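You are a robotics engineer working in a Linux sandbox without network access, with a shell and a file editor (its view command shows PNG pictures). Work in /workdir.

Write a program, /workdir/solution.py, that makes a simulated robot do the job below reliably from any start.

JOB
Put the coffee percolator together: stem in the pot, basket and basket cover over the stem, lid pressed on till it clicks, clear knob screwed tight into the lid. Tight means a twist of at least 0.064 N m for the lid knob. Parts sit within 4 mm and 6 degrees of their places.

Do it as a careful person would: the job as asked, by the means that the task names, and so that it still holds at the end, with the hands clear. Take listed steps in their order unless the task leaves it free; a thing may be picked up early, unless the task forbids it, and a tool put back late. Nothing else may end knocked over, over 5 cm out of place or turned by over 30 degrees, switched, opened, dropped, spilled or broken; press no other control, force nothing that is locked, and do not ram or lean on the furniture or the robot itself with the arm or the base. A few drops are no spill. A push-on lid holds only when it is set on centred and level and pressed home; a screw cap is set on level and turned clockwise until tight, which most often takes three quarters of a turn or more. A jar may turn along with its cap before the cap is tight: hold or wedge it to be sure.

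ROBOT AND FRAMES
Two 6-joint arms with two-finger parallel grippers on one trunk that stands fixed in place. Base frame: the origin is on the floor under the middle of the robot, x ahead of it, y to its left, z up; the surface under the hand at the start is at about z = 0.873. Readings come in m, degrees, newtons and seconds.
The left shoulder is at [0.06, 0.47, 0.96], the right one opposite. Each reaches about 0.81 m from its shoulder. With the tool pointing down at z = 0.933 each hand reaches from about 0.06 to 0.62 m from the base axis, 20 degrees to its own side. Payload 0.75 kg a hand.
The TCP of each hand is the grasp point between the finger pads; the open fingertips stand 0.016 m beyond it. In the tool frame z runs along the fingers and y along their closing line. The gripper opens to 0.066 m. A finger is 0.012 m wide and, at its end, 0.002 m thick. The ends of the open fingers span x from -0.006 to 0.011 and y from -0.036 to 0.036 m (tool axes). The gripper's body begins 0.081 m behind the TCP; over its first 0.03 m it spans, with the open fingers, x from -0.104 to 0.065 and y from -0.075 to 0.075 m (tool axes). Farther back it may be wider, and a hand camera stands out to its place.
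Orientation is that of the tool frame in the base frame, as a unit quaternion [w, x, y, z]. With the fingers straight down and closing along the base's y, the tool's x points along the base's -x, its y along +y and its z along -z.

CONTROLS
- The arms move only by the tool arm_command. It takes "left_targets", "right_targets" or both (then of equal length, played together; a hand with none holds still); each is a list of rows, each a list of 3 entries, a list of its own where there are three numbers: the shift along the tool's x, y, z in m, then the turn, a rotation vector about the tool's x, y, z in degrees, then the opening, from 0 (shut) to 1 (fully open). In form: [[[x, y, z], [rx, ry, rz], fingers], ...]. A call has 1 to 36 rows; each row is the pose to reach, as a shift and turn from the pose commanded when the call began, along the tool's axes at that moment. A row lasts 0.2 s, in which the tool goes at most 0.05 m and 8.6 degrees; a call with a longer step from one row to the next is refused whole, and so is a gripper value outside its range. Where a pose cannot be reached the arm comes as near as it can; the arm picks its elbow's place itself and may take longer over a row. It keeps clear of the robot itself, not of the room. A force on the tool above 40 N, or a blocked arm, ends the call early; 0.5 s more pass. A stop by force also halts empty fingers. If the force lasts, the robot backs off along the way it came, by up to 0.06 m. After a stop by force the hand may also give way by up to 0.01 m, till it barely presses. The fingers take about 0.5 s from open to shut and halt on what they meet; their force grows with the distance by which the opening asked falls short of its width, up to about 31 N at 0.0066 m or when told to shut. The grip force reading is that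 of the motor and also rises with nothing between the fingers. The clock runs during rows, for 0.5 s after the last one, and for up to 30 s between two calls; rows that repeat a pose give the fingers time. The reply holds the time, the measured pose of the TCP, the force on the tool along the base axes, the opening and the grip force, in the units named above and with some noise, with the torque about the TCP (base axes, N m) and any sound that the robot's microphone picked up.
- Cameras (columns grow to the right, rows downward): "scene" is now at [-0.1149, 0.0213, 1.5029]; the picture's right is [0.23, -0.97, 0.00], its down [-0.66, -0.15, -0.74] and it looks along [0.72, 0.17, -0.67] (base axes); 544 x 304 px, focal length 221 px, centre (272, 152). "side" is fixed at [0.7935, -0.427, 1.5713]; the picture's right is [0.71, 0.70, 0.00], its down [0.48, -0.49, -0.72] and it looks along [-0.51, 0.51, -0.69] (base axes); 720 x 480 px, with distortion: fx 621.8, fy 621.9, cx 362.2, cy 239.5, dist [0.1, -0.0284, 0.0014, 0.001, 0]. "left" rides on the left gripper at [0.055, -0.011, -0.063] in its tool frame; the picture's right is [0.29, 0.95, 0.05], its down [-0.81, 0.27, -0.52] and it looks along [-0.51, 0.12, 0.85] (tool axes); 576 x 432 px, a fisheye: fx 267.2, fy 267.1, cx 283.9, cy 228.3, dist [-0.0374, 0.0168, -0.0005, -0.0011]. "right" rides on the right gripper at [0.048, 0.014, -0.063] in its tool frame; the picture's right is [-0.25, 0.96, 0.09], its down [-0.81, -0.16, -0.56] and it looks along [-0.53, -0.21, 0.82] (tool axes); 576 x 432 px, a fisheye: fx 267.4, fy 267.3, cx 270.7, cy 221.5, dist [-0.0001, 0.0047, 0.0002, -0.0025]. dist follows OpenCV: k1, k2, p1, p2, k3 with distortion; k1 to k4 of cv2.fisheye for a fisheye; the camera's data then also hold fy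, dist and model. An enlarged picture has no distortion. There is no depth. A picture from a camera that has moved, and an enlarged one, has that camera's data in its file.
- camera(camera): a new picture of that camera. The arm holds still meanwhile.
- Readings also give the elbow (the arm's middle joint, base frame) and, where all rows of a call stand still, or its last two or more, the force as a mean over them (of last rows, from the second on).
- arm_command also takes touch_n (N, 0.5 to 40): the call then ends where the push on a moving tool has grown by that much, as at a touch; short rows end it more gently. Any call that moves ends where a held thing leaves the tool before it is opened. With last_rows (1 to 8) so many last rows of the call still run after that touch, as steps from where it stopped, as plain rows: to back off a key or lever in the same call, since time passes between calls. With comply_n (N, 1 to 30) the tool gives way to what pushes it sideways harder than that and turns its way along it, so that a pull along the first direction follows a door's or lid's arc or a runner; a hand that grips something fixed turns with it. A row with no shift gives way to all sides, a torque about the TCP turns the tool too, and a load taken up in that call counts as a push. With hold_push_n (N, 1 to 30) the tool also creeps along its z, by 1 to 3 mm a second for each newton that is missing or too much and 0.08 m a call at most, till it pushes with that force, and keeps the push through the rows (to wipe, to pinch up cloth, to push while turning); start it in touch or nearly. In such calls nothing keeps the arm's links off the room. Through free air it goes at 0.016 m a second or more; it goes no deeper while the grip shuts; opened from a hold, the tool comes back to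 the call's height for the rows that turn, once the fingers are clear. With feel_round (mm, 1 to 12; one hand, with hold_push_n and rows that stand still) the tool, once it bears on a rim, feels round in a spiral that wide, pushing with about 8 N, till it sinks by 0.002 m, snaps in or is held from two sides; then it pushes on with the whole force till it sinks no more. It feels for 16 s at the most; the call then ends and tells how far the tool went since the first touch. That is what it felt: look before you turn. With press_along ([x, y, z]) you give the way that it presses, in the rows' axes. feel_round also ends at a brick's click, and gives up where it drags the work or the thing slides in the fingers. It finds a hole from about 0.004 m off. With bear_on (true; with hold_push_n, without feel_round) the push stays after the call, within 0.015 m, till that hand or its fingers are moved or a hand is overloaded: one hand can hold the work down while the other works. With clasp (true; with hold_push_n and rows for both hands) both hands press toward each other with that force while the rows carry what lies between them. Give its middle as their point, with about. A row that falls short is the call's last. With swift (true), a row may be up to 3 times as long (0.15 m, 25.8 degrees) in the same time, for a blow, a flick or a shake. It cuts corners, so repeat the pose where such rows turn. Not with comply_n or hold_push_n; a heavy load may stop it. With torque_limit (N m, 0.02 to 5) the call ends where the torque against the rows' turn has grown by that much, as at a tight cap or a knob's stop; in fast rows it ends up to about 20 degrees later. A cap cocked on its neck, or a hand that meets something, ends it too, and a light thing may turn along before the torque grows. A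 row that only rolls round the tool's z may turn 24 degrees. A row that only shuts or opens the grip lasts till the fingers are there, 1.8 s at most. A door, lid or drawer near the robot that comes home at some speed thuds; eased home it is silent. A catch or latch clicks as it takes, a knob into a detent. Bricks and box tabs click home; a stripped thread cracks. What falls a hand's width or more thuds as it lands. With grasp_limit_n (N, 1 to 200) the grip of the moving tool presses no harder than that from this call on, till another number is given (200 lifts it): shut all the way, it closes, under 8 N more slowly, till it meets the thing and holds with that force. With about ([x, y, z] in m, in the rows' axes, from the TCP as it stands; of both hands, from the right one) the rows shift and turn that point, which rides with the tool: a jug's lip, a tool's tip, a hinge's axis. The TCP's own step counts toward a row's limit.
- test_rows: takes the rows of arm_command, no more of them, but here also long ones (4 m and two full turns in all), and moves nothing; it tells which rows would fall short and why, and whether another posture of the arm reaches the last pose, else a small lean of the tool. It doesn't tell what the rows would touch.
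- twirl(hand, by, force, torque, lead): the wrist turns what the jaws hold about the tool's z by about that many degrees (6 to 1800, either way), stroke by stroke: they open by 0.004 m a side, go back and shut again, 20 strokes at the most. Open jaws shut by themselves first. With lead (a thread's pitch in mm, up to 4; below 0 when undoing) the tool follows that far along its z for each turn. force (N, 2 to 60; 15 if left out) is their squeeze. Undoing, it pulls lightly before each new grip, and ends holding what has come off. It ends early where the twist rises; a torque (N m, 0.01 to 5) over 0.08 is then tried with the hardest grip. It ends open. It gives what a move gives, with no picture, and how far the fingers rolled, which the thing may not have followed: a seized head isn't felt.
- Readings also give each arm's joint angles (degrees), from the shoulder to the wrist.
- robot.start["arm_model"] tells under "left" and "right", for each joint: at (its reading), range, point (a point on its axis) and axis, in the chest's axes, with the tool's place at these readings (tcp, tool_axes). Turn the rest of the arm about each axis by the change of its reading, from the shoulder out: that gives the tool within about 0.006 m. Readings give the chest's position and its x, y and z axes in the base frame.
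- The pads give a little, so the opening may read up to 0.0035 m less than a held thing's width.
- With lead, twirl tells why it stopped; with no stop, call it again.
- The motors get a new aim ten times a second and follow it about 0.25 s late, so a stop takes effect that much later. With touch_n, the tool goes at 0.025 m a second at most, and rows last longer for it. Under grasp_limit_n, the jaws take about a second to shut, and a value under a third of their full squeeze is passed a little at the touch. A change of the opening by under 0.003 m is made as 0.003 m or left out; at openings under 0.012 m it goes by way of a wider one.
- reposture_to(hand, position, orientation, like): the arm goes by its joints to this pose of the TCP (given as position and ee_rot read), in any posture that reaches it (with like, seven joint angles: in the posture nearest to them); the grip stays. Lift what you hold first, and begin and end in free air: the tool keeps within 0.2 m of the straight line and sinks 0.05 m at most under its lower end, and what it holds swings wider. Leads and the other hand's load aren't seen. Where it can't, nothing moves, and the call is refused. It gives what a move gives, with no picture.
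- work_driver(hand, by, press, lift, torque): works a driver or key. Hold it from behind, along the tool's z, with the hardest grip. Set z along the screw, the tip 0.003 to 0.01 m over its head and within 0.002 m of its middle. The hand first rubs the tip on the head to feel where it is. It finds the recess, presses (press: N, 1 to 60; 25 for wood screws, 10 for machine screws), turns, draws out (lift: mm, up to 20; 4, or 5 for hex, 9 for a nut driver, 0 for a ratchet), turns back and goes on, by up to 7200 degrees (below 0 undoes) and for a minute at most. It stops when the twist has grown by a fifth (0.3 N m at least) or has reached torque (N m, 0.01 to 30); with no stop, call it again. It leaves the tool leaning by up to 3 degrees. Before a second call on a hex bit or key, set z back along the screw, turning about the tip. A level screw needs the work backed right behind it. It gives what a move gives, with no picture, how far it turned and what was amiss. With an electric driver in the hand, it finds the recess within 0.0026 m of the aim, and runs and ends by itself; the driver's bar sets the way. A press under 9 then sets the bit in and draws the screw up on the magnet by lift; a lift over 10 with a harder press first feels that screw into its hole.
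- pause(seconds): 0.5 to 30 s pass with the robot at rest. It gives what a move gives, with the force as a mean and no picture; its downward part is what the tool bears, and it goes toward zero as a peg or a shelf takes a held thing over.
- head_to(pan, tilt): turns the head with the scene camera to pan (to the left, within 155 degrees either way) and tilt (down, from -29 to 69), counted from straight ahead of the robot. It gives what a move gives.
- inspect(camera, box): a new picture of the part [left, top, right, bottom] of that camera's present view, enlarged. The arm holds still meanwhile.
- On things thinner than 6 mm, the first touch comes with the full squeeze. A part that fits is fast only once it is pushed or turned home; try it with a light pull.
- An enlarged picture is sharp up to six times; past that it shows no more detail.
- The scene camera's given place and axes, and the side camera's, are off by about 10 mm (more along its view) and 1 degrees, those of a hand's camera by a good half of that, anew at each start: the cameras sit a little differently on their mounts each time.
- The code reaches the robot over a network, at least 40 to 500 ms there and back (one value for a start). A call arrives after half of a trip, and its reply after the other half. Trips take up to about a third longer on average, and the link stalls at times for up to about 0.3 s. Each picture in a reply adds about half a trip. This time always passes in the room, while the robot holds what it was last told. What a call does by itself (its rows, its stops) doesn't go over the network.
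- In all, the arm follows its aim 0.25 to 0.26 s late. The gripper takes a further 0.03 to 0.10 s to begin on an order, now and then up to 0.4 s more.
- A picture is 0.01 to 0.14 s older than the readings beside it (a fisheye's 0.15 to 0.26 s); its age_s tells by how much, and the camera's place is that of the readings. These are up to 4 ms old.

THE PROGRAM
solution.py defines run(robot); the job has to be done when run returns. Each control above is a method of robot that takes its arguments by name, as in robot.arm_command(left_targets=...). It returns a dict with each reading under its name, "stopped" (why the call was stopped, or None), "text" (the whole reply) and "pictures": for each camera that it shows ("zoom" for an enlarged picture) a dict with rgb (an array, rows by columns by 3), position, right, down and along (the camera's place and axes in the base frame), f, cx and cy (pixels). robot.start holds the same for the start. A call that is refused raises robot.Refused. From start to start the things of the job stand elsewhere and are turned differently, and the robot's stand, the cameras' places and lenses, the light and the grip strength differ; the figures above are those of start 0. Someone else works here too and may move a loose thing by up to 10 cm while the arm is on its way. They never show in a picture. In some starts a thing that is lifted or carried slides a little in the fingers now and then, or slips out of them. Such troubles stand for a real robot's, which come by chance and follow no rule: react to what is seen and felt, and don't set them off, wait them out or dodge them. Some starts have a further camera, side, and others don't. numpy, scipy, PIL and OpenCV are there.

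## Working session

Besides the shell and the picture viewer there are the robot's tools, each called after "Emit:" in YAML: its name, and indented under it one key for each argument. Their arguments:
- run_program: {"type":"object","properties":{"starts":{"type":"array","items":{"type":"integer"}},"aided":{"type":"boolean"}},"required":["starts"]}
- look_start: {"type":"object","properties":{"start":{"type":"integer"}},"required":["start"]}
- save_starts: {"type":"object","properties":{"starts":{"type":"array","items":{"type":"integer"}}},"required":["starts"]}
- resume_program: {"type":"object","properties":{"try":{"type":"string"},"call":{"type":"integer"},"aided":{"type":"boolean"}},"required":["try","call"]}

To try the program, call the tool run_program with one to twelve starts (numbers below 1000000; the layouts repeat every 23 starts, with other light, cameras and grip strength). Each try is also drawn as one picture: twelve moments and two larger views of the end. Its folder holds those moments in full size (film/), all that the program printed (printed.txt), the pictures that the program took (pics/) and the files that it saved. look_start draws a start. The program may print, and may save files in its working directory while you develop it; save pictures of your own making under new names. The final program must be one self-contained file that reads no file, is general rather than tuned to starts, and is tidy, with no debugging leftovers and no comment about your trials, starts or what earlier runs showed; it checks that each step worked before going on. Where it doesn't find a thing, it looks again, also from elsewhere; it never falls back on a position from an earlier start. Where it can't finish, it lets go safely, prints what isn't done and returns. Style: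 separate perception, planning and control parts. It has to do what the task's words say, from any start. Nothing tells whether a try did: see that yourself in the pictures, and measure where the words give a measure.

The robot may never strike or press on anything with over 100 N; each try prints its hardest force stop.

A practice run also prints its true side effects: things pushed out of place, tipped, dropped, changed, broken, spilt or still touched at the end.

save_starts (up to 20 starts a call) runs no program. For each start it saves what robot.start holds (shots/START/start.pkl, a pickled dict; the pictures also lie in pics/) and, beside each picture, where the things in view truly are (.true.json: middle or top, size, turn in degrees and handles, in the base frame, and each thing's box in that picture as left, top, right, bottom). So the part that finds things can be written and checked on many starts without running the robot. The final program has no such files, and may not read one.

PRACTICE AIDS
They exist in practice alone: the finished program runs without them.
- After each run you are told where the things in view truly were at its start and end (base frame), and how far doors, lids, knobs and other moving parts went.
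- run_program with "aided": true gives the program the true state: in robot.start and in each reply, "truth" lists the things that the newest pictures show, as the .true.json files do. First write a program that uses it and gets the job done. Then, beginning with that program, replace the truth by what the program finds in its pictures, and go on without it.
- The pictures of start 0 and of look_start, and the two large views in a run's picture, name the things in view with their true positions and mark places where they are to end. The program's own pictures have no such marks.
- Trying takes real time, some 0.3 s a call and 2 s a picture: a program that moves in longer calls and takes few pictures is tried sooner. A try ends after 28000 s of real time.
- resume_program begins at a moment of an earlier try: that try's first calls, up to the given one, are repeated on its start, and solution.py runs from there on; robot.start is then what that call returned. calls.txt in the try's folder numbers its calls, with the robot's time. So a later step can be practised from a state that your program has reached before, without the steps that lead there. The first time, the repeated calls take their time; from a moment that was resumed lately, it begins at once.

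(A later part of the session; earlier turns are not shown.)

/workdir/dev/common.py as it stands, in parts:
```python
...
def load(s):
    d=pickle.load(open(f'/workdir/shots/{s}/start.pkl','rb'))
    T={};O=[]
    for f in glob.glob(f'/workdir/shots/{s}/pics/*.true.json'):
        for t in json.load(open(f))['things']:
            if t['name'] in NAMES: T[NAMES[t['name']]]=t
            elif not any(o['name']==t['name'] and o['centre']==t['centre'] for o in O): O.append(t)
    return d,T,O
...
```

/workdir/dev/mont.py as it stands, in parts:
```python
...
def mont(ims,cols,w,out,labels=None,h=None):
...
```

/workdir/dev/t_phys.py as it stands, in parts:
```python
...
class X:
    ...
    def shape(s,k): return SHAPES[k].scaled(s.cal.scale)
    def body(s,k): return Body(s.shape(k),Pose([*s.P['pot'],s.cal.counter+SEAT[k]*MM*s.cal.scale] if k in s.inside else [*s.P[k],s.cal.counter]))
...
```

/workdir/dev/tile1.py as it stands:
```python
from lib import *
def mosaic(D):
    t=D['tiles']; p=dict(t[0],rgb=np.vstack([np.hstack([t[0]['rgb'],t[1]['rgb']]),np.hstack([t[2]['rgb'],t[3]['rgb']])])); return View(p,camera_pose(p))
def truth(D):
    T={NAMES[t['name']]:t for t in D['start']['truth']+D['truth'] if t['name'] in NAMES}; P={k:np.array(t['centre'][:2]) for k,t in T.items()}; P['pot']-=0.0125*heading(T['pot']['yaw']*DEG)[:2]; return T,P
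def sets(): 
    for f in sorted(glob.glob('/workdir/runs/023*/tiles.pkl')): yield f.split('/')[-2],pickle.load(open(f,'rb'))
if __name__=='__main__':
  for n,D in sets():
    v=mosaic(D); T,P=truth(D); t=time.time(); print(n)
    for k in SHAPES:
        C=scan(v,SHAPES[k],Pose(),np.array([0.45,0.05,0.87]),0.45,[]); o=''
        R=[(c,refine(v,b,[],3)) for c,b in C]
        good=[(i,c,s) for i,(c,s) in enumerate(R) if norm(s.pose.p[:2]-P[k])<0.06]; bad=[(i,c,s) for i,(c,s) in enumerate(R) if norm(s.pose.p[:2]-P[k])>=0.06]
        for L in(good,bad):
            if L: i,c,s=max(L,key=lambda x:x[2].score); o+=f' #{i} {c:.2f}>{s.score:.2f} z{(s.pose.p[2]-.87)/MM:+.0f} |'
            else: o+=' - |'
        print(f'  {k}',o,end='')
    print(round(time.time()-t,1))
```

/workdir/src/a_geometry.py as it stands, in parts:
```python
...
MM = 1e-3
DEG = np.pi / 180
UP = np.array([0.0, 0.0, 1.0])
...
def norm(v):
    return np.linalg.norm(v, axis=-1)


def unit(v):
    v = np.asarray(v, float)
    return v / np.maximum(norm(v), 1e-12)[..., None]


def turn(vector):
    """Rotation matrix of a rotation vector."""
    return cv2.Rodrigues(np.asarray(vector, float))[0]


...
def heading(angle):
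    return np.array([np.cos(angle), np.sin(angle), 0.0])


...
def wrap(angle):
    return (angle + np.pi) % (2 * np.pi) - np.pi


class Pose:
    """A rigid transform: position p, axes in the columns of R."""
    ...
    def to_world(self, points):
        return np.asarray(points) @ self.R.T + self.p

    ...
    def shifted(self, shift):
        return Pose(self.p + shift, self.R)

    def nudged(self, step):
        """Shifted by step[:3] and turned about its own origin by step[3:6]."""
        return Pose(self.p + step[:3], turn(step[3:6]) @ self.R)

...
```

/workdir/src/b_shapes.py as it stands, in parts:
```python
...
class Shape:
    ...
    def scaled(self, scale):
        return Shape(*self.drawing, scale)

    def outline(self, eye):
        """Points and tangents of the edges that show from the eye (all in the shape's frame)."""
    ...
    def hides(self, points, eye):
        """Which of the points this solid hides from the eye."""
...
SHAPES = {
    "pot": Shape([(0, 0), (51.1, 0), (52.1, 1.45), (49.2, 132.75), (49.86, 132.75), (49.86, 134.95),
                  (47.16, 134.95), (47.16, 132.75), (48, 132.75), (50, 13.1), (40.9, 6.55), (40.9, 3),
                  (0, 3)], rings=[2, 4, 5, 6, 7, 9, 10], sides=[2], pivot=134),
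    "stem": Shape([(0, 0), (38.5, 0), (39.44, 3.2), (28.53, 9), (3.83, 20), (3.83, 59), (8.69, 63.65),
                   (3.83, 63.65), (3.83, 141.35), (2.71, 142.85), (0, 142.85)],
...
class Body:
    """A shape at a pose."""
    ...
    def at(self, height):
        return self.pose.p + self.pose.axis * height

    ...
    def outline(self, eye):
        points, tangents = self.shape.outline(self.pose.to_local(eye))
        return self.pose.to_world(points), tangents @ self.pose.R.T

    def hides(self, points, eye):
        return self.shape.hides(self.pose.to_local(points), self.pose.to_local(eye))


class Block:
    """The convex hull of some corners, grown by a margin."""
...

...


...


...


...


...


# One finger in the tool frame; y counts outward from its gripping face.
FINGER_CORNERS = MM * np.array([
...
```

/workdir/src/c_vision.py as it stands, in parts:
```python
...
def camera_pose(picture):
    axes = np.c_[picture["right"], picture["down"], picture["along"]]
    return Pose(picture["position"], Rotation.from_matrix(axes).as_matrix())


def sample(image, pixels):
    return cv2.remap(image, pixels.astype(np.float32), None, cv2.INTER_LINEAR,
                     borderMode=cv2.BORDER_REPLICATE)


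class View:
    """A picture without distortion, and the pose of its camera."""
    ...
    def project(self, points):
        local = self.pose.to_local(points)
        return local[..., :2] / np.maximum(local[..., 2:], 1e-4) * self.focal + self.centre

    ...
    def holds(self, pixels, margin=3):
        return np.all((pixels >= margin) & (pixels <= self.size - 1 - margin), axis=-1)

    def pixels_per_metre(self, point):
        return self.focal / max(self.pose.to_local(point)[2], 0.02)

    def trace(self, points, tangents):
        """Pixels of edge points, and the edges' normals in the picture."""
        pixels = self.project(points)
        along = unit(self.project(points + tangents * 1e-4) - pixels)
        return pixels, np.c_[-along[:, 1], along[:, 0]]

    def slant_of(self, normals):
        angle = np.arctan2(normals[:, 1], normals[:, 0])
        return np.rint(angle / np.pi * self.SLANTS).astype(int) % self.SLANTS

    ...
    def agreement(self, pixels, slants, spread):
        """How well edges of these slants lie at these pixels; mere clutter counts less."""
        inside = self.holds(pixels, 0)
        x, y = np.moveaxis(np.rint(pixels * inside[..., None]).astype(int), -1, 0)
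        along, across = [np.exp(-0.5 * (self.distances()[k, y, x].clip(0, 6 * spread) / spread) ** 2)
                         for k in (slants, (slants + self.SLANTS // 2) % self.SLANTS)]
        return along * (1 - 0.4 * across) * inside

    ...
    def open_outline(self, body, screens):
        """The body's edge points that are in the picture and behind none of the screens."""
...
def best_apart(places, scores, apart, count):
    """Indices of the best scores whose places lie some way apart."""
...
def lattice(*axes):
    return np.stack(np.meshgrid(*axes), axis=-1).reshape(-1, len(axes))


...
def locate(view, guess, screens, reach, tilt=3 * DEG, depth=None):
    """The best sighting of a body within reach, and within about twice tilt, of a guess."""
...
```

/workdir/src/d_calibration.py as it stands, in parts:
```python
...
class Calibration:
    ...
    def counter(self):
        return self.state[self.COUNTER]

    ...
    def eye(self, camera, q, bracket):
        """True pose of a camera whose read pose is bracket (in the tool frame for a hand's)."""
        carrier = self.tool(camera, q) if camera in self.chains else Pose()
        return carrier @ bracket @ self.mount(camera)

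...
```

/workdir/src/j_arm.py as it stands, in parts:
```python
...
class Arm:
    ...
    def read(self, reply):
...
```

```bash
cd /workdir && cat > src/e_search.py <<'EOF'
# ---------------------------------------------------------------------------
# Perception: searching the counter for the parts and for free room
# ---------------------------------------------------------------------------

def scan(view, shape, rest, middle, reach, screens):
    """Scores and poses of the likeliest places for a shape that rests so, within reach of middle."""
    cell = np.clip(0.1 * norm(view.pose.p - middle), 0.03, 0.08)
    ticks = np.arange(-np.ceil(reach / cell), np.ceil(reach / cell) + 1) * cell
    places, scores = [], []
    for centre in lattice(ticks, ticks, [0]) + middle:
        if norm(centre - middle) > reach + cell / 2 or not view.holds(view.project(centre), -20):
            continue
        points, tangents = Body(shape, rest.shifted(centre)).outline(view.pose.p)
        stride = len(points) // 90 + 1
        points, tangents = points[::stride], tangents[::stride]
        density = view.pixels_per_metre(centre)
        spread = max(1.2, max(0.05 * shape.radius, 1 * MM) * density)
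        side = np.linspace(-cell / 2, cell / 2, int(cell * density / (1.3 * spread)) + 1, endpoint=False)
        shifts = lattice(side, side, [0])
        slants = view.slant_of(view.trace(points, tangents)[1])
        scores.append(view.agreement(view.project(points + shifts[:, None]), slants, spread).mean(axis=1))
        places.append(centre + shifts)
    if not places:
        return []
    places, scores = np.vstack(places), np.hstack(scores)
    scores[~hidden(places + rest.to_world(UP * shape.height / 2), view.pose.p, screens) == 0] = -np.inf
    return [(scores[i], rest.shifted(places[i])) for i in best_apart(places, scores, 0.015, 12)]


def faintness(view, body):
    """Near 1 where the body's place has the colour of its surroundings, as a clear thing has."""
    middle = body.at(body.shape.height / 2)
    ticks = np.linspace(-1.4, 1.4, 15) * body.shape.radius * view.pixels_per_metre(middle)
    colours = np.log(sample(view.image, (view.project(middle) + lattice(ticks, ticks))[None])[0] + 10)
    return np.exp(-(abs(colours - np.median(colours, axis=0)).mean() / 0.2) ** 2)


def likeness(view, sighting, screens):
    """How much a sighting looks like the real part: above 1 it is to be believed."""
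    points, tangents, shown = view.open_outline(sighting, screens)
    if shown < 0.35:
        return 0.0
    pixels, normals = view.trace(points, tangents)
    spread = max(1.0, 0.5 * MM * view.pixels_per_metre(sighting.pose.p))
    evidence = (view.agreement(pixels, view.slant_of(normals), spread).mean() + sighting.score)
    evidence *= min(1.0, 0.7 + shown / 2)
    return evidence * faintness(view, sighting) / 0.7 if sighting.shape.clear else evidence / 1.15


def find(view, shape, rests, middle, reach, screens, depth):
    """The best believable sighting of a shape in one of these resting poses, or None."""
    guesses = [(score, Body(shape, pose)) for rest in rests
               for score, pose in scan(view, shape, rest, middle, reach, screens)]
    guesses.sort(key=lambda guess: -guess[0] * (faintness(view, guess[1]) if shape.clear else 1))
    sightings = [locate(view, body, screens, 5 * MM, depth=depth) for _, body in guesses[:3 + len(rests) // 4]]
    best = max(sightings, key=lambda sighting: likeness(view, sighting, screens), default=None)
    return best if best and likeness(view, best, screens) > 1 else None


def find_handle(view, pot, screens):
    """The bearing of the pot's handle, and the length of its edges that bear it out."""
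    bearings, lengths = np.arange(-180, 180, 2) * DEG, []
    for angle in bearings:
        line = handle_line(pot, angle)
        tangents = np.tile(unit(np.gradient(line, axis=0)), (2, 1))
        points = np.tile(line, (2, 1))
        sides = np.repeat([-HANDLE_RADIUS, HANDLE_RADIUS], len(line))[:, None]
        points += sides * unit(np.cross(tangents, points - view.pose.p))
        pixels, normals = view.trace(points, tangents)
        shown = view.holds(pixels) & ~hidden(points, view.pose.p, [pot, *screens])
        fit = view.agreement(pixels, view.slant_of(normals), 1.5 * MM * view.pixels_per_metre(line[0]))
        lengths.append((fit - 0.35) @ shown * norm(line[1] - line[0]))
    return bearings[np.argmax(lengths)], max(lengths)


def disc(radius):
    return cv2.getStructuringElement(cv2.MORPH_ELLIPSE, (2 * radius + 1, 2 * radius + 1))


class Worktop:
    """Where the counter is bare but for the parts, and what else may stand on it."""

    CELL, CORNER, SHAPE = 4 * MM, np.array([0.14, -0.5]), (180, 275)
    TALLEST = 0.11

    def __init__(self, view, counter, parts):
        cells = np.indices(self.SHAPE).reshape(2, -1).T
        self.points = np.c_[cells * self.CELL + self.CORNER, np.full(len(cells), counter)]
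        behind = hidden(self.points, view.pose.p, [screen for part in parts for screen in part])
        behind = cv2.dilate(behind.reshape(self.SHAPE).astype(np.uint8), disc(3))
        bare = cv2.morphologyEx(self.plain(view, [part[0] for part in parts]) | behind, cv2.MORPH_CLOSE, disc(3))
        self.distance = cv2.distanceTransform(np.pad(bare, 1), cv2.DIST_L2, 5)[1:-1, 1:-1] * self.CELL
        self.clutter = self.carve(bare, view.pose.p, counter)

    def plain(self, view, parts):
        """The cells of the even surface that the parts stand on."""
        soft = np.log(cv2.GaussianBlur(view.image, (0, 0), 1.2) + 25)
        slope = np.hypot(cv2.Sobel(soft, -1, 1, 0), cv2.Sobel(soft, -1, 0, 1)).mean(axis=2) / 8
        slope -= cv2.morphologyEx(slope, cv2.MORPH_OPEN, disc(5))
        pixels = view.project(self.points).reshape(*self.SHAPE, 2)
        even = (sample(cv2.dilate(slope, disc(2)), pixels) < 0.01) & view.holds(pixels)
        count, labels = cv2.connectedComponents(cv2.erode(even.astype(np.uint8), disc(2)))
        apart = np.min([norm(self.points[:, :2] - part.pose.p[:2]) - part.shape.radius for part in parts], axis=0)
        votes = np.bincount(labels.ravel(), apart < 0.04, count) * (np.arange(count) > 0)
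        colours = sample(soft, pixels)
        tone = np.median(colours[labels == votes.argmax()], axis=0)
        kept = [label for label in np.flatnonzero(votes)
                if abs(np.median(colours[labels == label], axis=0) - tone).max() < 0.25]
        return cv2.dilate(np.isin(labels, kept).astype(np.uint8), disc(3))

    def carve(self, bare, eye, counter):
        """Columns (x, y, 0, radius, top) that hold whatever else stands on the counter."""
        within = cv2.fillConvexPoly(np.zeros_like(bare), cv2.convexHull(cv2.findNonZero(bare)), 1)
        taken = cv2.morphologyEx(within & (1 - bare), cv2.MORPH_OPEN, disc(2))
        feet = self.points.reshape(*self.SHAPE, 3)[::4, ::4][taken[::4, ::4] > 0]
        tops = np.full(len(feet), self.TALLEST)
        for height in np.arange(self.TALLEST, 0, -0.005):
            shadows = eye + (feet - eye) * (eye[2] - counter) / (eye[2] - counter - height)
            tops[self.room_at(shadows) > 0] = height
        return np.c_[feet[:, :2], np.tile([0, 3 * self.CELL], (len(feet), 1)), counter + tops]

    def room_at(self, points):
        """How far the bare counter extends round each point."""
        cells = np.rint((points[..., :2] - self.CORNER) / self.CELL).astype(int)
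        return self.distance[tuple(np.moveaxis(cells.clip(0, np.array(self.SHAPE) - 1), -1, 0))]
EOF
sed -i 's/scores\[~hidden(\(.*\)) == 0\]/scores[hidden(\1)]/' src/e_search.py
python3 - <<'EOF'
s=open('/workdir/src/b_shapes.py').read()
s=s.replace('''# One finger in the tool frame''','''def hidden(points, eye, screens):
    """Which of the points any of the screens hides from the eye."""
    return np.any([np.zeros(len(points), bool)] + [screen.hides(points, eye) for screen in screens], axis=0)


# The middle line of the pot's handle as (radius, height), and the corners of the spout opposite to it.
HANDLE = MM * np.array([(52, 116), (78, 116), (89, 104), (86, 52), (77, 42), (54, 36)])
HANDLE_RADIUS = 6 * MM
SPOUT = MM * np.array([(-69, 0, 131), (-48, -15, 133), (-48, 15, 133), (-51, 0, 85)])


def handle_line(pot, angle):
    """Evenly spaced points along the middle of a handle that points that way."""
    marks = np.r_[0, np.cumsum(norm(np.diff(HANDLE, axis=0)))]
    r, z = [np.interp(np.linspace(0, marks[-1], 40), marks, column) for column in HANDLE.T]
    return pot.pose.p + pot.shape.scale * (np.outer(r, heading(angle)) + np.outer(z, pot.pose.axis))


def spout_corners(pot, angle):
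    return pot.pose.p + pot.shape.scale * SPOUT @ turn(UP * angle).T


def handle_and_spout(pot, angle):
    """Blocks that hide what the pot's handle and spout hide."""
    line, girth = handle_line(pot, angle), 1.3 * HANDLE_RADIUS * np.vstack([np.eye(3), -np.eye(3)])
    pieces = [(line[first:first + 11, None] + girth).reshape(-1, 3) for first in range(0, 40, 10)]
    return [Block(corners) for corners in pieces + [spout_corners(pot, angle)]]


# One finger in the tool frame''')
open('/workdir/src/b_shapes.py','w').write(s)
EOF
cat > dev/tile4.py <<'EOF'
from tile1 import *
CAL=pickle.load(open('/tmp/scenecal.pkl','rb')); ims=[]
def join(a,b,axis):
    ea,eb=np.take(a,[-2,-1],axis).mean(axis),np.take(b,[0,1],axis).mean(axis); m=eb.mean(1)>np.median(eb.mean(1))*0.9
    return np.concatenate([a,b*np.median(ea[m]/eb[m],0)],axis)
for n,D in sets():
    t=[x['rgb'].astype(np.float32) for x in D['tiles']]; p=dict(D['tiles'][0],rgb=join(join(t[0],t[1],1),join(t[2],t[3],1),0).clip(0,255).astype(np.uint8)); x,sc,z=CAL[n]
    v=View(p,camera_pose(p)@Pose().nudged(x)); T,P=truth(D); parts=[]; o=n[-2:]; t=time.time()
    for k in('pot','stem','lid','basket','cover','knob'):
        scr=[s for p in parts for s in p]; s=find(v,SHAPES[k].scaled(sc),[Pose()],np.array([0.45,0.05,z]),0.45,scr,0.02)
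        if s is None: o+=f' {k} NONE'; continue
        o+=f' {k} {likeness(v,s,scr):.2f} {norm(s.pose.p[:2]-P[k])/MM:.0f}'; parts.append([s])
        if k=='knob': o+=f' f{faintness(v,s):.2f}'
        if k=='pot': h,l=find_handle(v,s,[]); o+=f" h{wrap(h-T['pot']['yaw']*DEG)/DEG:.0f} l{l/MM:.0f}"; parts[0]+=handle_and_spout(s,h)
    W=Worktop(v,z,parts); print(o,len(W.clutter),round(time.time()-t,1))
    im=sample(v.rgb,v.project(W.points).reshape(*W.SHAPE,2))[...,::-1].copy(); im[W.distance==0]=im[W.distance==0]*[0.5,0.5,0.5]+[0,0,110]; im=cv2.resize(im,None,fx=2,fy=2)
    for c in W.clutter: cv2.circle(im,tuple(((c[:2]-W.CORNER)/W.CELL*2)[::-1].astype(int)),1+int((c[4]-z)/0.05),(255,255,0),-1)
    ims.append(im[::-1,::-1].copy())
mont(ims[1:],3,550,'/workdir/view/m.png')
EOF
cd dev && python3 tile4.py
```

```text
49 pot 1.23 6 h-1 l56 stem 1.11 1 lid 1.33 2 basket 1.22 5 cover 1.45 4 knob 1.34 3 f0.78 364 12.1
51 pot 1.20 7 h0 l103 stem 1.21 1 lid 1.33 2 basket 1.33 3 cover 1.43 6 knob NONE 350 13.0
53 pot 1.25 8 h1 l91 stem 1.13 2 lid 1.33 2 basket 1.28 1 cover 1.45 8 knob 1.44 7 f0.89 351 12.1
61 pot 1.26 5 h0 l6 stem 1.29 1 lid 1.37 1 basket 1.26 8 cover 1.48 4 knob 1.43 0 f0.86 259 12.3
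62 pot 1.26 3 h-1 l2 stem 1.25 3 lid 1.30 0 basket 1.29 3 cover 1.42 8 knob 1.36 24 f0.82 298 12.6
63 pot 1.19 6 h0 l108 stem 1.19 1 lid 1.37 2 basket 1.24 9 cover 1.48 6 knob 1.33 2 f0.82 422 12.1
65 pot 1.29 8 h0 l82 stem 1.11 1 lid 1.30 4 basket 1.23 3 cover 1.48 4 knob 1.40 3 f0.84 311 11.1
66 pot 1.24 5 h-1 l110 stem 1.29 1 lid 1.37 3 basket 1.21 3 cover 1.49 5 knob 1.32 11 f0.73 285 11.0
67 pot 1.28 4 h-1 l103 stem 1.26 7 lid 1.33 4 basket 1.27 1 cover 1.47 7 knob 1.00 195 f0.71 354 10.7
68 pot 1.29 5 h0 l14 stem 1.20 1 lid 1.33 1 basket 1.27 2 cover 1.40 8 knob 1.47 23 f0.84 267 10.5
```

View /workdir/view/m.png

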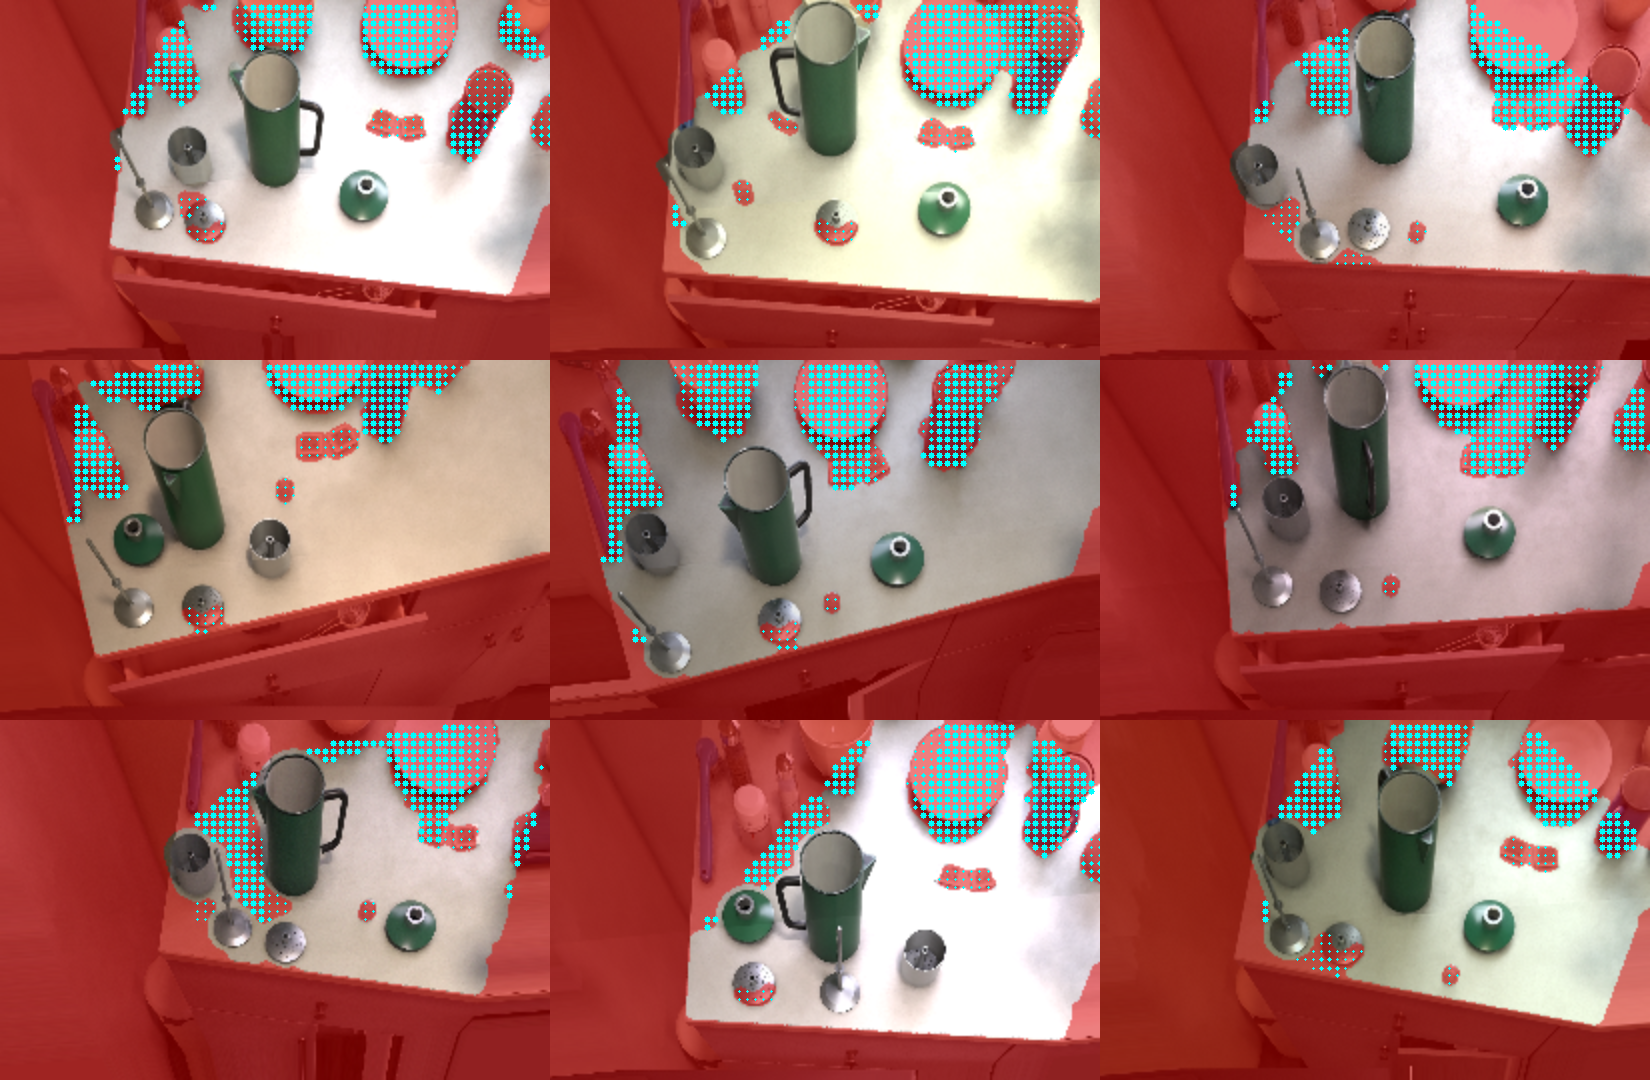

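```bash
cd /workdir && wc -l src/*.py dev/*.py && cat dev/mk.sh && cat src/a_geometry.py src/b_shapes.py
```

```text
    93 src/a_geometry.py
   179 src/b_shapes.py
   197 src/c_vision.py
   106 src/d_calibration.py
   125 src/e_search.py
    78 src/f_eyes.py
    76 src/g_kinematics.py
   145 src/h_paths.py
   133 src/j_arm.py
    64 dev/bundle.py
    15 dev/cal1.py
    35 dev/cal2.py
    18 dev/common.py
    79 dev/core0.py
    46 dev/explib.py
    58 dev/fing0.py
    12 dev/handle.py
     6 dev/hys1.py
     8 dev/hys2.py
    21 dev/kin0.py
    15 dev/lay.py
    17 dev/lib.py
    14 dev/mont.py
    12 dev/plot.py
    30 dev/rz.py
    29 dev/sag1.py
    53 dev/shapes0.py
    10 dev/surv.py
    50 dev/t_cal.py
    24 dev/t_ctrl.py
    14 dev/t_fine.py
    22 dev/t_hys.py
     5 dev/t_p1.py
    39 dev/t_p2.py
    10 dev/t_p3.py
    11 dev/t_p4.py
    23 dev/t_p5.py
    26 dev/t_p6.py
    96 dev/t_phys.py
    36 dev/t_survey.py
    11 dev/t_tiles.py
    19 dev/tile1.py
    19 dev/tile2.py
    16 dev/tile3.py
    19 dev/tile4.py
  2114 total
#!/bin/bash
cd /workdir; : > solution.py
for f in src/*.py "$@"; do [ -s solution.py ] && printf '\n\n' >> solution.py; cat $f >> solution.py; done
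python3 -m py_compile solution.py && wc -l solution.py
"""Puts the coffee percolator together: stem, basket, basket cover, lid and knob."""
import cv2
import numpy as np
from scipy.spatial import ConvexHull
from scipy.spatial.transform import Rotation

MM = 1e-3
DEG = np.pi / 180
UP = np.array([0.0, 0.0, 1.0])


# ---------------------------------------------------------------------------
# Geometry
# ---------------------------------------------------------------------------

def norm(v):
    return np.linalg.norm(v, axis=-1)


def unit(v):
    v = np.asarray(v, float)
    return v / np.maximum(norm(v), 1e-12)[..., None]


def turn(vector):
    """Rotation matrix of a rotation vector."""
    return cv2.Rodrigues(np.asarray(vector, float))[0]


def turn_vector(matrix):
    return Rotation.from_matrix(matrix).as_rotvec()


def angle_between(a, b):
    return np.arctan2(norm(np.cross(a, b)), np.dot(a, b))


def swing(a, b):
    """The least rotation that takes direction a to direction b."""
    return turn(unit(np.cross(a, b)) * angle_between(a, b))


def heading(angle):
    return np.array([np.cos(angle), np.sin(angle), 0.0])


def bearing(v):
    return np.arctan2(v[1], v[0])


def wrap(angle):
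    return (angle + np.pi) % (2 * np.pi) - np.pi


class Pose:
    """A rigid transform: position p, axes in the columns of R."""

    def __init__(self, p=(0, 0, 0), R=None):
        self.p = np.array(p, float)
        self.R = np.eye(3) if R is None else np.array(R, float)

    def __matmul__(self, other):
        return Pose(self.p + self.R @ other.p, self.R @ other.R)

    @property
    def axis(self):
        return self.R[:, 2]

    def inverse(self):
        return Pose(-self.R.T @ self.p, self.R.T)

    def to_world(self, points):
        return np.asarray(points) @ self.R.T + self.p

    def to_local(self, points):
        return (np.asarray(points) - self.p) @ self.R

    def shifted(self, shift):
        return Pose(self.p + shift, self.R)

    def nudged(self, step):
        """Shifted by step[:3] and turned about its own origin by step[3:6]."""
        return Pose(self.p + step[:3], turn(step[3:6]) @ self.R)

    def step_to(self, other):
        return np.r_[other.p - self.p, turn_vector(other.R @ self.R.T)]


def poses_between(start, goal, spacing=0.01):
    """Poses along the straight way to the goal, the goal included."""
    step = start.step_to(goal)
    count = int(np.ceil(max(norm(step[:3]) / spacing, norm(step[3:]) / (6 * DEG), 1)))
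    return [start.nudged(step * k / count) for k in range(1, count + 1)]
# ---------------------------------------------------------------------------
# Perception: the shapes of the parts and of the fingers
# ---------------------------------------------------------------------------

class Shape:
    """A solid of revolution about z, its foot at z = 0.

    profile: corners (radius, height) in mm; rings: the corners that show as circles;
    sides: the corners that begin a face with a visible limb; pivot: height of its plainest ring.
    """

    def __init__(self, profile, rings, sides, pivot, clear=False, scale=1.0):
        self.drawing = (profile, rings, sides, pivot, clear)
        self.profile = np.array(profile, float) * MM * scale
        self.rings, self.sides, self.clear, self.scale = rings, sides, clear, scale
        self.pivot = pivot * MM * scale
        self.radius, self.height = self.profile.max(axis=0)

    def scaled(self, scale):
        return Shape(*self.drawing, scale)

    def outline(self, eye):
        """Points and tangents of the edges that show from the eye (all in the shape's frame)."""
        points, tangents = [], []
        for r, z in self.profile[self.rings]:
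            a = np.linspace(0, 2 * np.pi, int(np.clip(3 * r / MM, 30, 120)), endpoint=False)
            points.append(np.c_[r * np.cos(a), r * np.sin(a), z + 0 * a])
            tangents.append(np.c_[-np.sin(a), np.cos(a), 0 * a])
        for i in self.sides:
            (r0, z0), (r1, z1) = self.profile[i:i + 2]
            cosine = (r0 + (r1 - r0) / (z1 - z0) * (eye[2] - z0)) / max(norm(eye[:2]), 1e-9)
            if abs(cosine) < 0.95:
                count = int(np.clip(np.hypot(z1 - z0, r1 - r0) / (1.5 * MM), 3, 50))
                for a in bearing(eye) + np.array([-1, 1]) * np.arccos(cosine):
                    foot, span = heading(a) * r0 + UP * z0, heading(a) * (r1 - r0) + UP * (z1 - z0)
                    points.append(foot + np.outer((np.arange(count) + 0.5) / count, span))
                    tangents.append(np.tile(unit(span), (count, 1)))
        points, tangents = np.vstack(points), np.vstack(tangents)
        shown = ~self.hides(points, eye)
        return points[shown], tangents[shown]

    def hides(self, points, eye):
        """Which of the points this solid hides from the eye."""
        hidden = np.zeros(len(points), bool)
        if self.clear:
            return hidden
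        length, ray = norm(eye - points), unit(eye - points)
        rr = (ray[:, :2] ** 2).sum(1)
        rp = (ray[:, :2] * points[:, :2]).sum(1)
        pp = (points[:, :2] ** 2).sum(1)
        with np.errstate(all="ignore"):
            for (r0, z0), (r1, z1) in zip(self.profile[:-1], self.profile[1:]):
                if z0 == z1:
                    t = (z0 - points[:, 2]) / ray[:, 2]
                    hits = [(t, (np.sqrt(rr * t * t + 2 * rp * t + pp) - r0) / (r1 - r0))]
                else:
                    slope = (r1 - r0) / (z1 - z0)
                    m, n = r0 + slope * (points[:, 2] - z0), slope * ray[:, 2]
                    a, b, c = rr - n * n, rp - m * n, pp - m * m
                    roots = [(sign * np.sqrt(b * b - a * c) - b) / a for sign in (-1, 1)]
                    hits = [(t, (points[:, 2] + t * ray[:, 2] - z0) / (z1 - z0)) for t in roots]
                for t, share in hits:
                    hidden |= (t > 0.35 * MM) & (t < length) & (share >= 0) & (share <= 1)
        return hidden


SHAPES = {
    "pot": Shape([(0, 0), (51.1, 0), (52.1, 1.45), (49.2, 132.75), (49.86, 132.75), (49.86, 134.95),
                  (47.16, 134.95), (47.16, 132.75), (48, 132.75), (50, 13.1), (40.9, 6.55), (40.9, 3),
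                  (0, 3)], rings=[2, 4, 5, 6, 7, 9, 10], sides=[2], pivot=134),
    "stem": Shape([(0, 0), (38.5, 0), (39.44, 3.2), (28.53, 9), (3.83, 20), (3.83, 59), (8.69, 63.65),
                   (3.83, 63.65), (3.83, 141.35), (2.71, 142.85), (0, 142.85)],
                  rings=[2, 3, 6, 8, 9], sides=[4, 7], pivot=3),
    "basket": Shape([(4.33, 0), (37.5, 0), (38.52, 1.95), (38.52, 44.33), (37.33, 44.33), (37.36, 2.7),
                     (6.75, 2.7), (6.75, 43.8), (6.25, 44.3), (4.33, 44.3), (4.33, 0)],
                    rings=[2, 3, 4, 5, 8, 9], sides=[2, 6], pivot=44),
    "cover": Shape([(4.3, 4), (41.67, 0), (40.86, 6.15), (7.71, 7.75), (7.71, 19), (7.22, 19.5),
                    (4.3, 19.5), (4.3, 4)], rings=[1, 2, 3, 5, 6], sides=[1, 3], pivot=6),
    "lid": Shape([(11.3, 15), (44.6, 0), (46, 7.6), (50, 7.6), (50.15, 9.7), (32.2, 17.3),
                  (18.14, 20.25), (18.14, 32.6), (17.7, 33.1), (12.37, 33.1), (11.3, 31.65), (11.3, 15)],
                 rings=[3, 4, 6, 7, 9, 10], sides=[6], pivot=10),
    "knob": Shape([(0, 0), (9.68, 0), (10.58, 1.2), (10.58, 6.6), (15.07, 6.6), (15.07, 20), (11.4, 25.8),
                   (5.8, 28.4), (0, 28.4)], rings=[1, 3, 4, 5], sides=[2, 4, 5], pivot=12, clear=True),
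}


class Body:
    """A shape at a pose."""

    def __init__(self, shape, pose):
        self.shape, self.pose = shape, pose

    def at(self, height):
        return self.pose.p + self.pose.axis * height

    def extent(self):
        """Some points that span the body."""
        round_about = np.array([heading(a) for a in np.arange(12) * np.pi / 6])
        return self.pose.to_world(np.vstack([round_about * r + UP * z for r, z in self.shape.profile]))

    def outline(self, eye):
        points, tangents = self.shape.outline(self.pose.to_local(eye))
        return self.pose.to_world(points), tangents @ self.pose.R.T

    def hides(self, points, eye):
        return self.shape.hides(self.pose.to_local(points), self.pose.to_local(eye))


class Block:
    """The convex hull of some corners, grown by a margin."""

    def __init__(self, corners, margin=0.0):
        self.planes = ConvexHull(corners).equations - [0, 0, 0, margin]

    def hides(self, points, eye):
        height = points @ self.planes[:, :3].T + self.planes[:, 3]
        rise = (eye - points) @ self.planes[:, :3].T + 1e-12
        enter = np.where(rise < 0, -height / rise, 0).max(axis=1).clip(0, None)
        leave = np.where(rise > 0, -height / rise, 1).min(axis=1).clip(None, 1)
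        return enter < leave


def hidden(points, eye, screens):
    """Which of the points any of the screens hides from the eye."""
    return np.any([np.zeros(len(points), bool)] + [screen.hides(points, eye) for screen in screens], axis=0)


# The middle line of the pot's handle as (radius, height), and the corners of the spout opposite to it.
HANDLE = MM * np.array([(52, 116), (78, 116), (89, 104), (86, 52), (77, 42), (54, 36)])
HANDLE_RADIUS = 6 * MM
SPOUT = MM * np.array([(-69, 0, 131), (-48, -15, 133), (-48, 15, 133), (-51, 0, 85)])


def handle_line(pot, angle):
    """Evenly spaced points along the middle of a handle that points that way."""
    marks = np.r_[0, np.cumsum(norm(np.diff(HANDLE, axis=0)))]
    r, z = [np.interp(np.linspace(0, marks[-1], 40), marks, column) for column in HANDLE.T]
    return pot.pose.p + pot.shape.scale * (np.outer(r, heading(angle)) + np.outer(z, pot.pose.axis))


def spout_corners(pot, angle):
    return pot.pose.p + pot.shape.scale * SPOUT @ turn(UP * angle).T


def handle_and_spout(pot, angle):
    """Blocks that hide what the pot's handle and spout hide."""
    line, girth = handle_line(pot, angle), 1.3 * HANDLE_RADIUS * np.vstack([np.eye(3), -np.eye(3)])
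    pieces = [(line[first:first + 11, None] + girth).reshape(-1, 3) for first in range(0, 40, 10)]
    return [Block(corners) for corners in pieces + [spout_corners(pot, angle)]]


# One finger in the tool frame; y counts outward from its gripping face.
FINGER_CORNERS = MM * np.array([
    (7.34, 0.36, 18.09), (7.01, 2.22, 18.51), (-2.54, 0.19, 17.77), (0.94, 2.21, 0.14),
    (-18.54, 7.55, -54.89), (9.46, 6.55, -42.77), (17.89, 6.43, -37.32), (-27.74, 7.18, -52.33),
    (17.71, 25.05, -34.03), (-2.54, 2.2, 17.77), (-27.74, 28, -52.33)])
FINGER_EDGES = [(1, 8), (0, 2), (2, 7), (3, 4), (3, 5), (0, 6)]


def finger_corners(gap):
    return [(FINGER_CORNERS + [0, gap / 2, 0]) * [1, side, 1] for side in (-1, 1)]


class Fingers:
    """The edges of both fingers that their own camera sees, in the tool frame."""

    pivot, radius, height = 0.0, 0.05, 0.0

    def __init__(self, gap):
        self.gap = gap

    def outline(self, eye):
        points, tangents = [], []
        for corners in finger_corners(self.gap):
            for a, b in corners[np.array(FINGER_EDGES)]:
                shares = np.linspace(0.06, 0.85, 24) if norm(b - a) > 0.02 else np.linspace(0.2, 0.8, 10)
                points.append(a + np.outer(shares, b - a))
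                tangents.append(np.tile(unit(b - a), (len(shares), 1)))
        return np.vstack(points), np.vstack(tangents)
```

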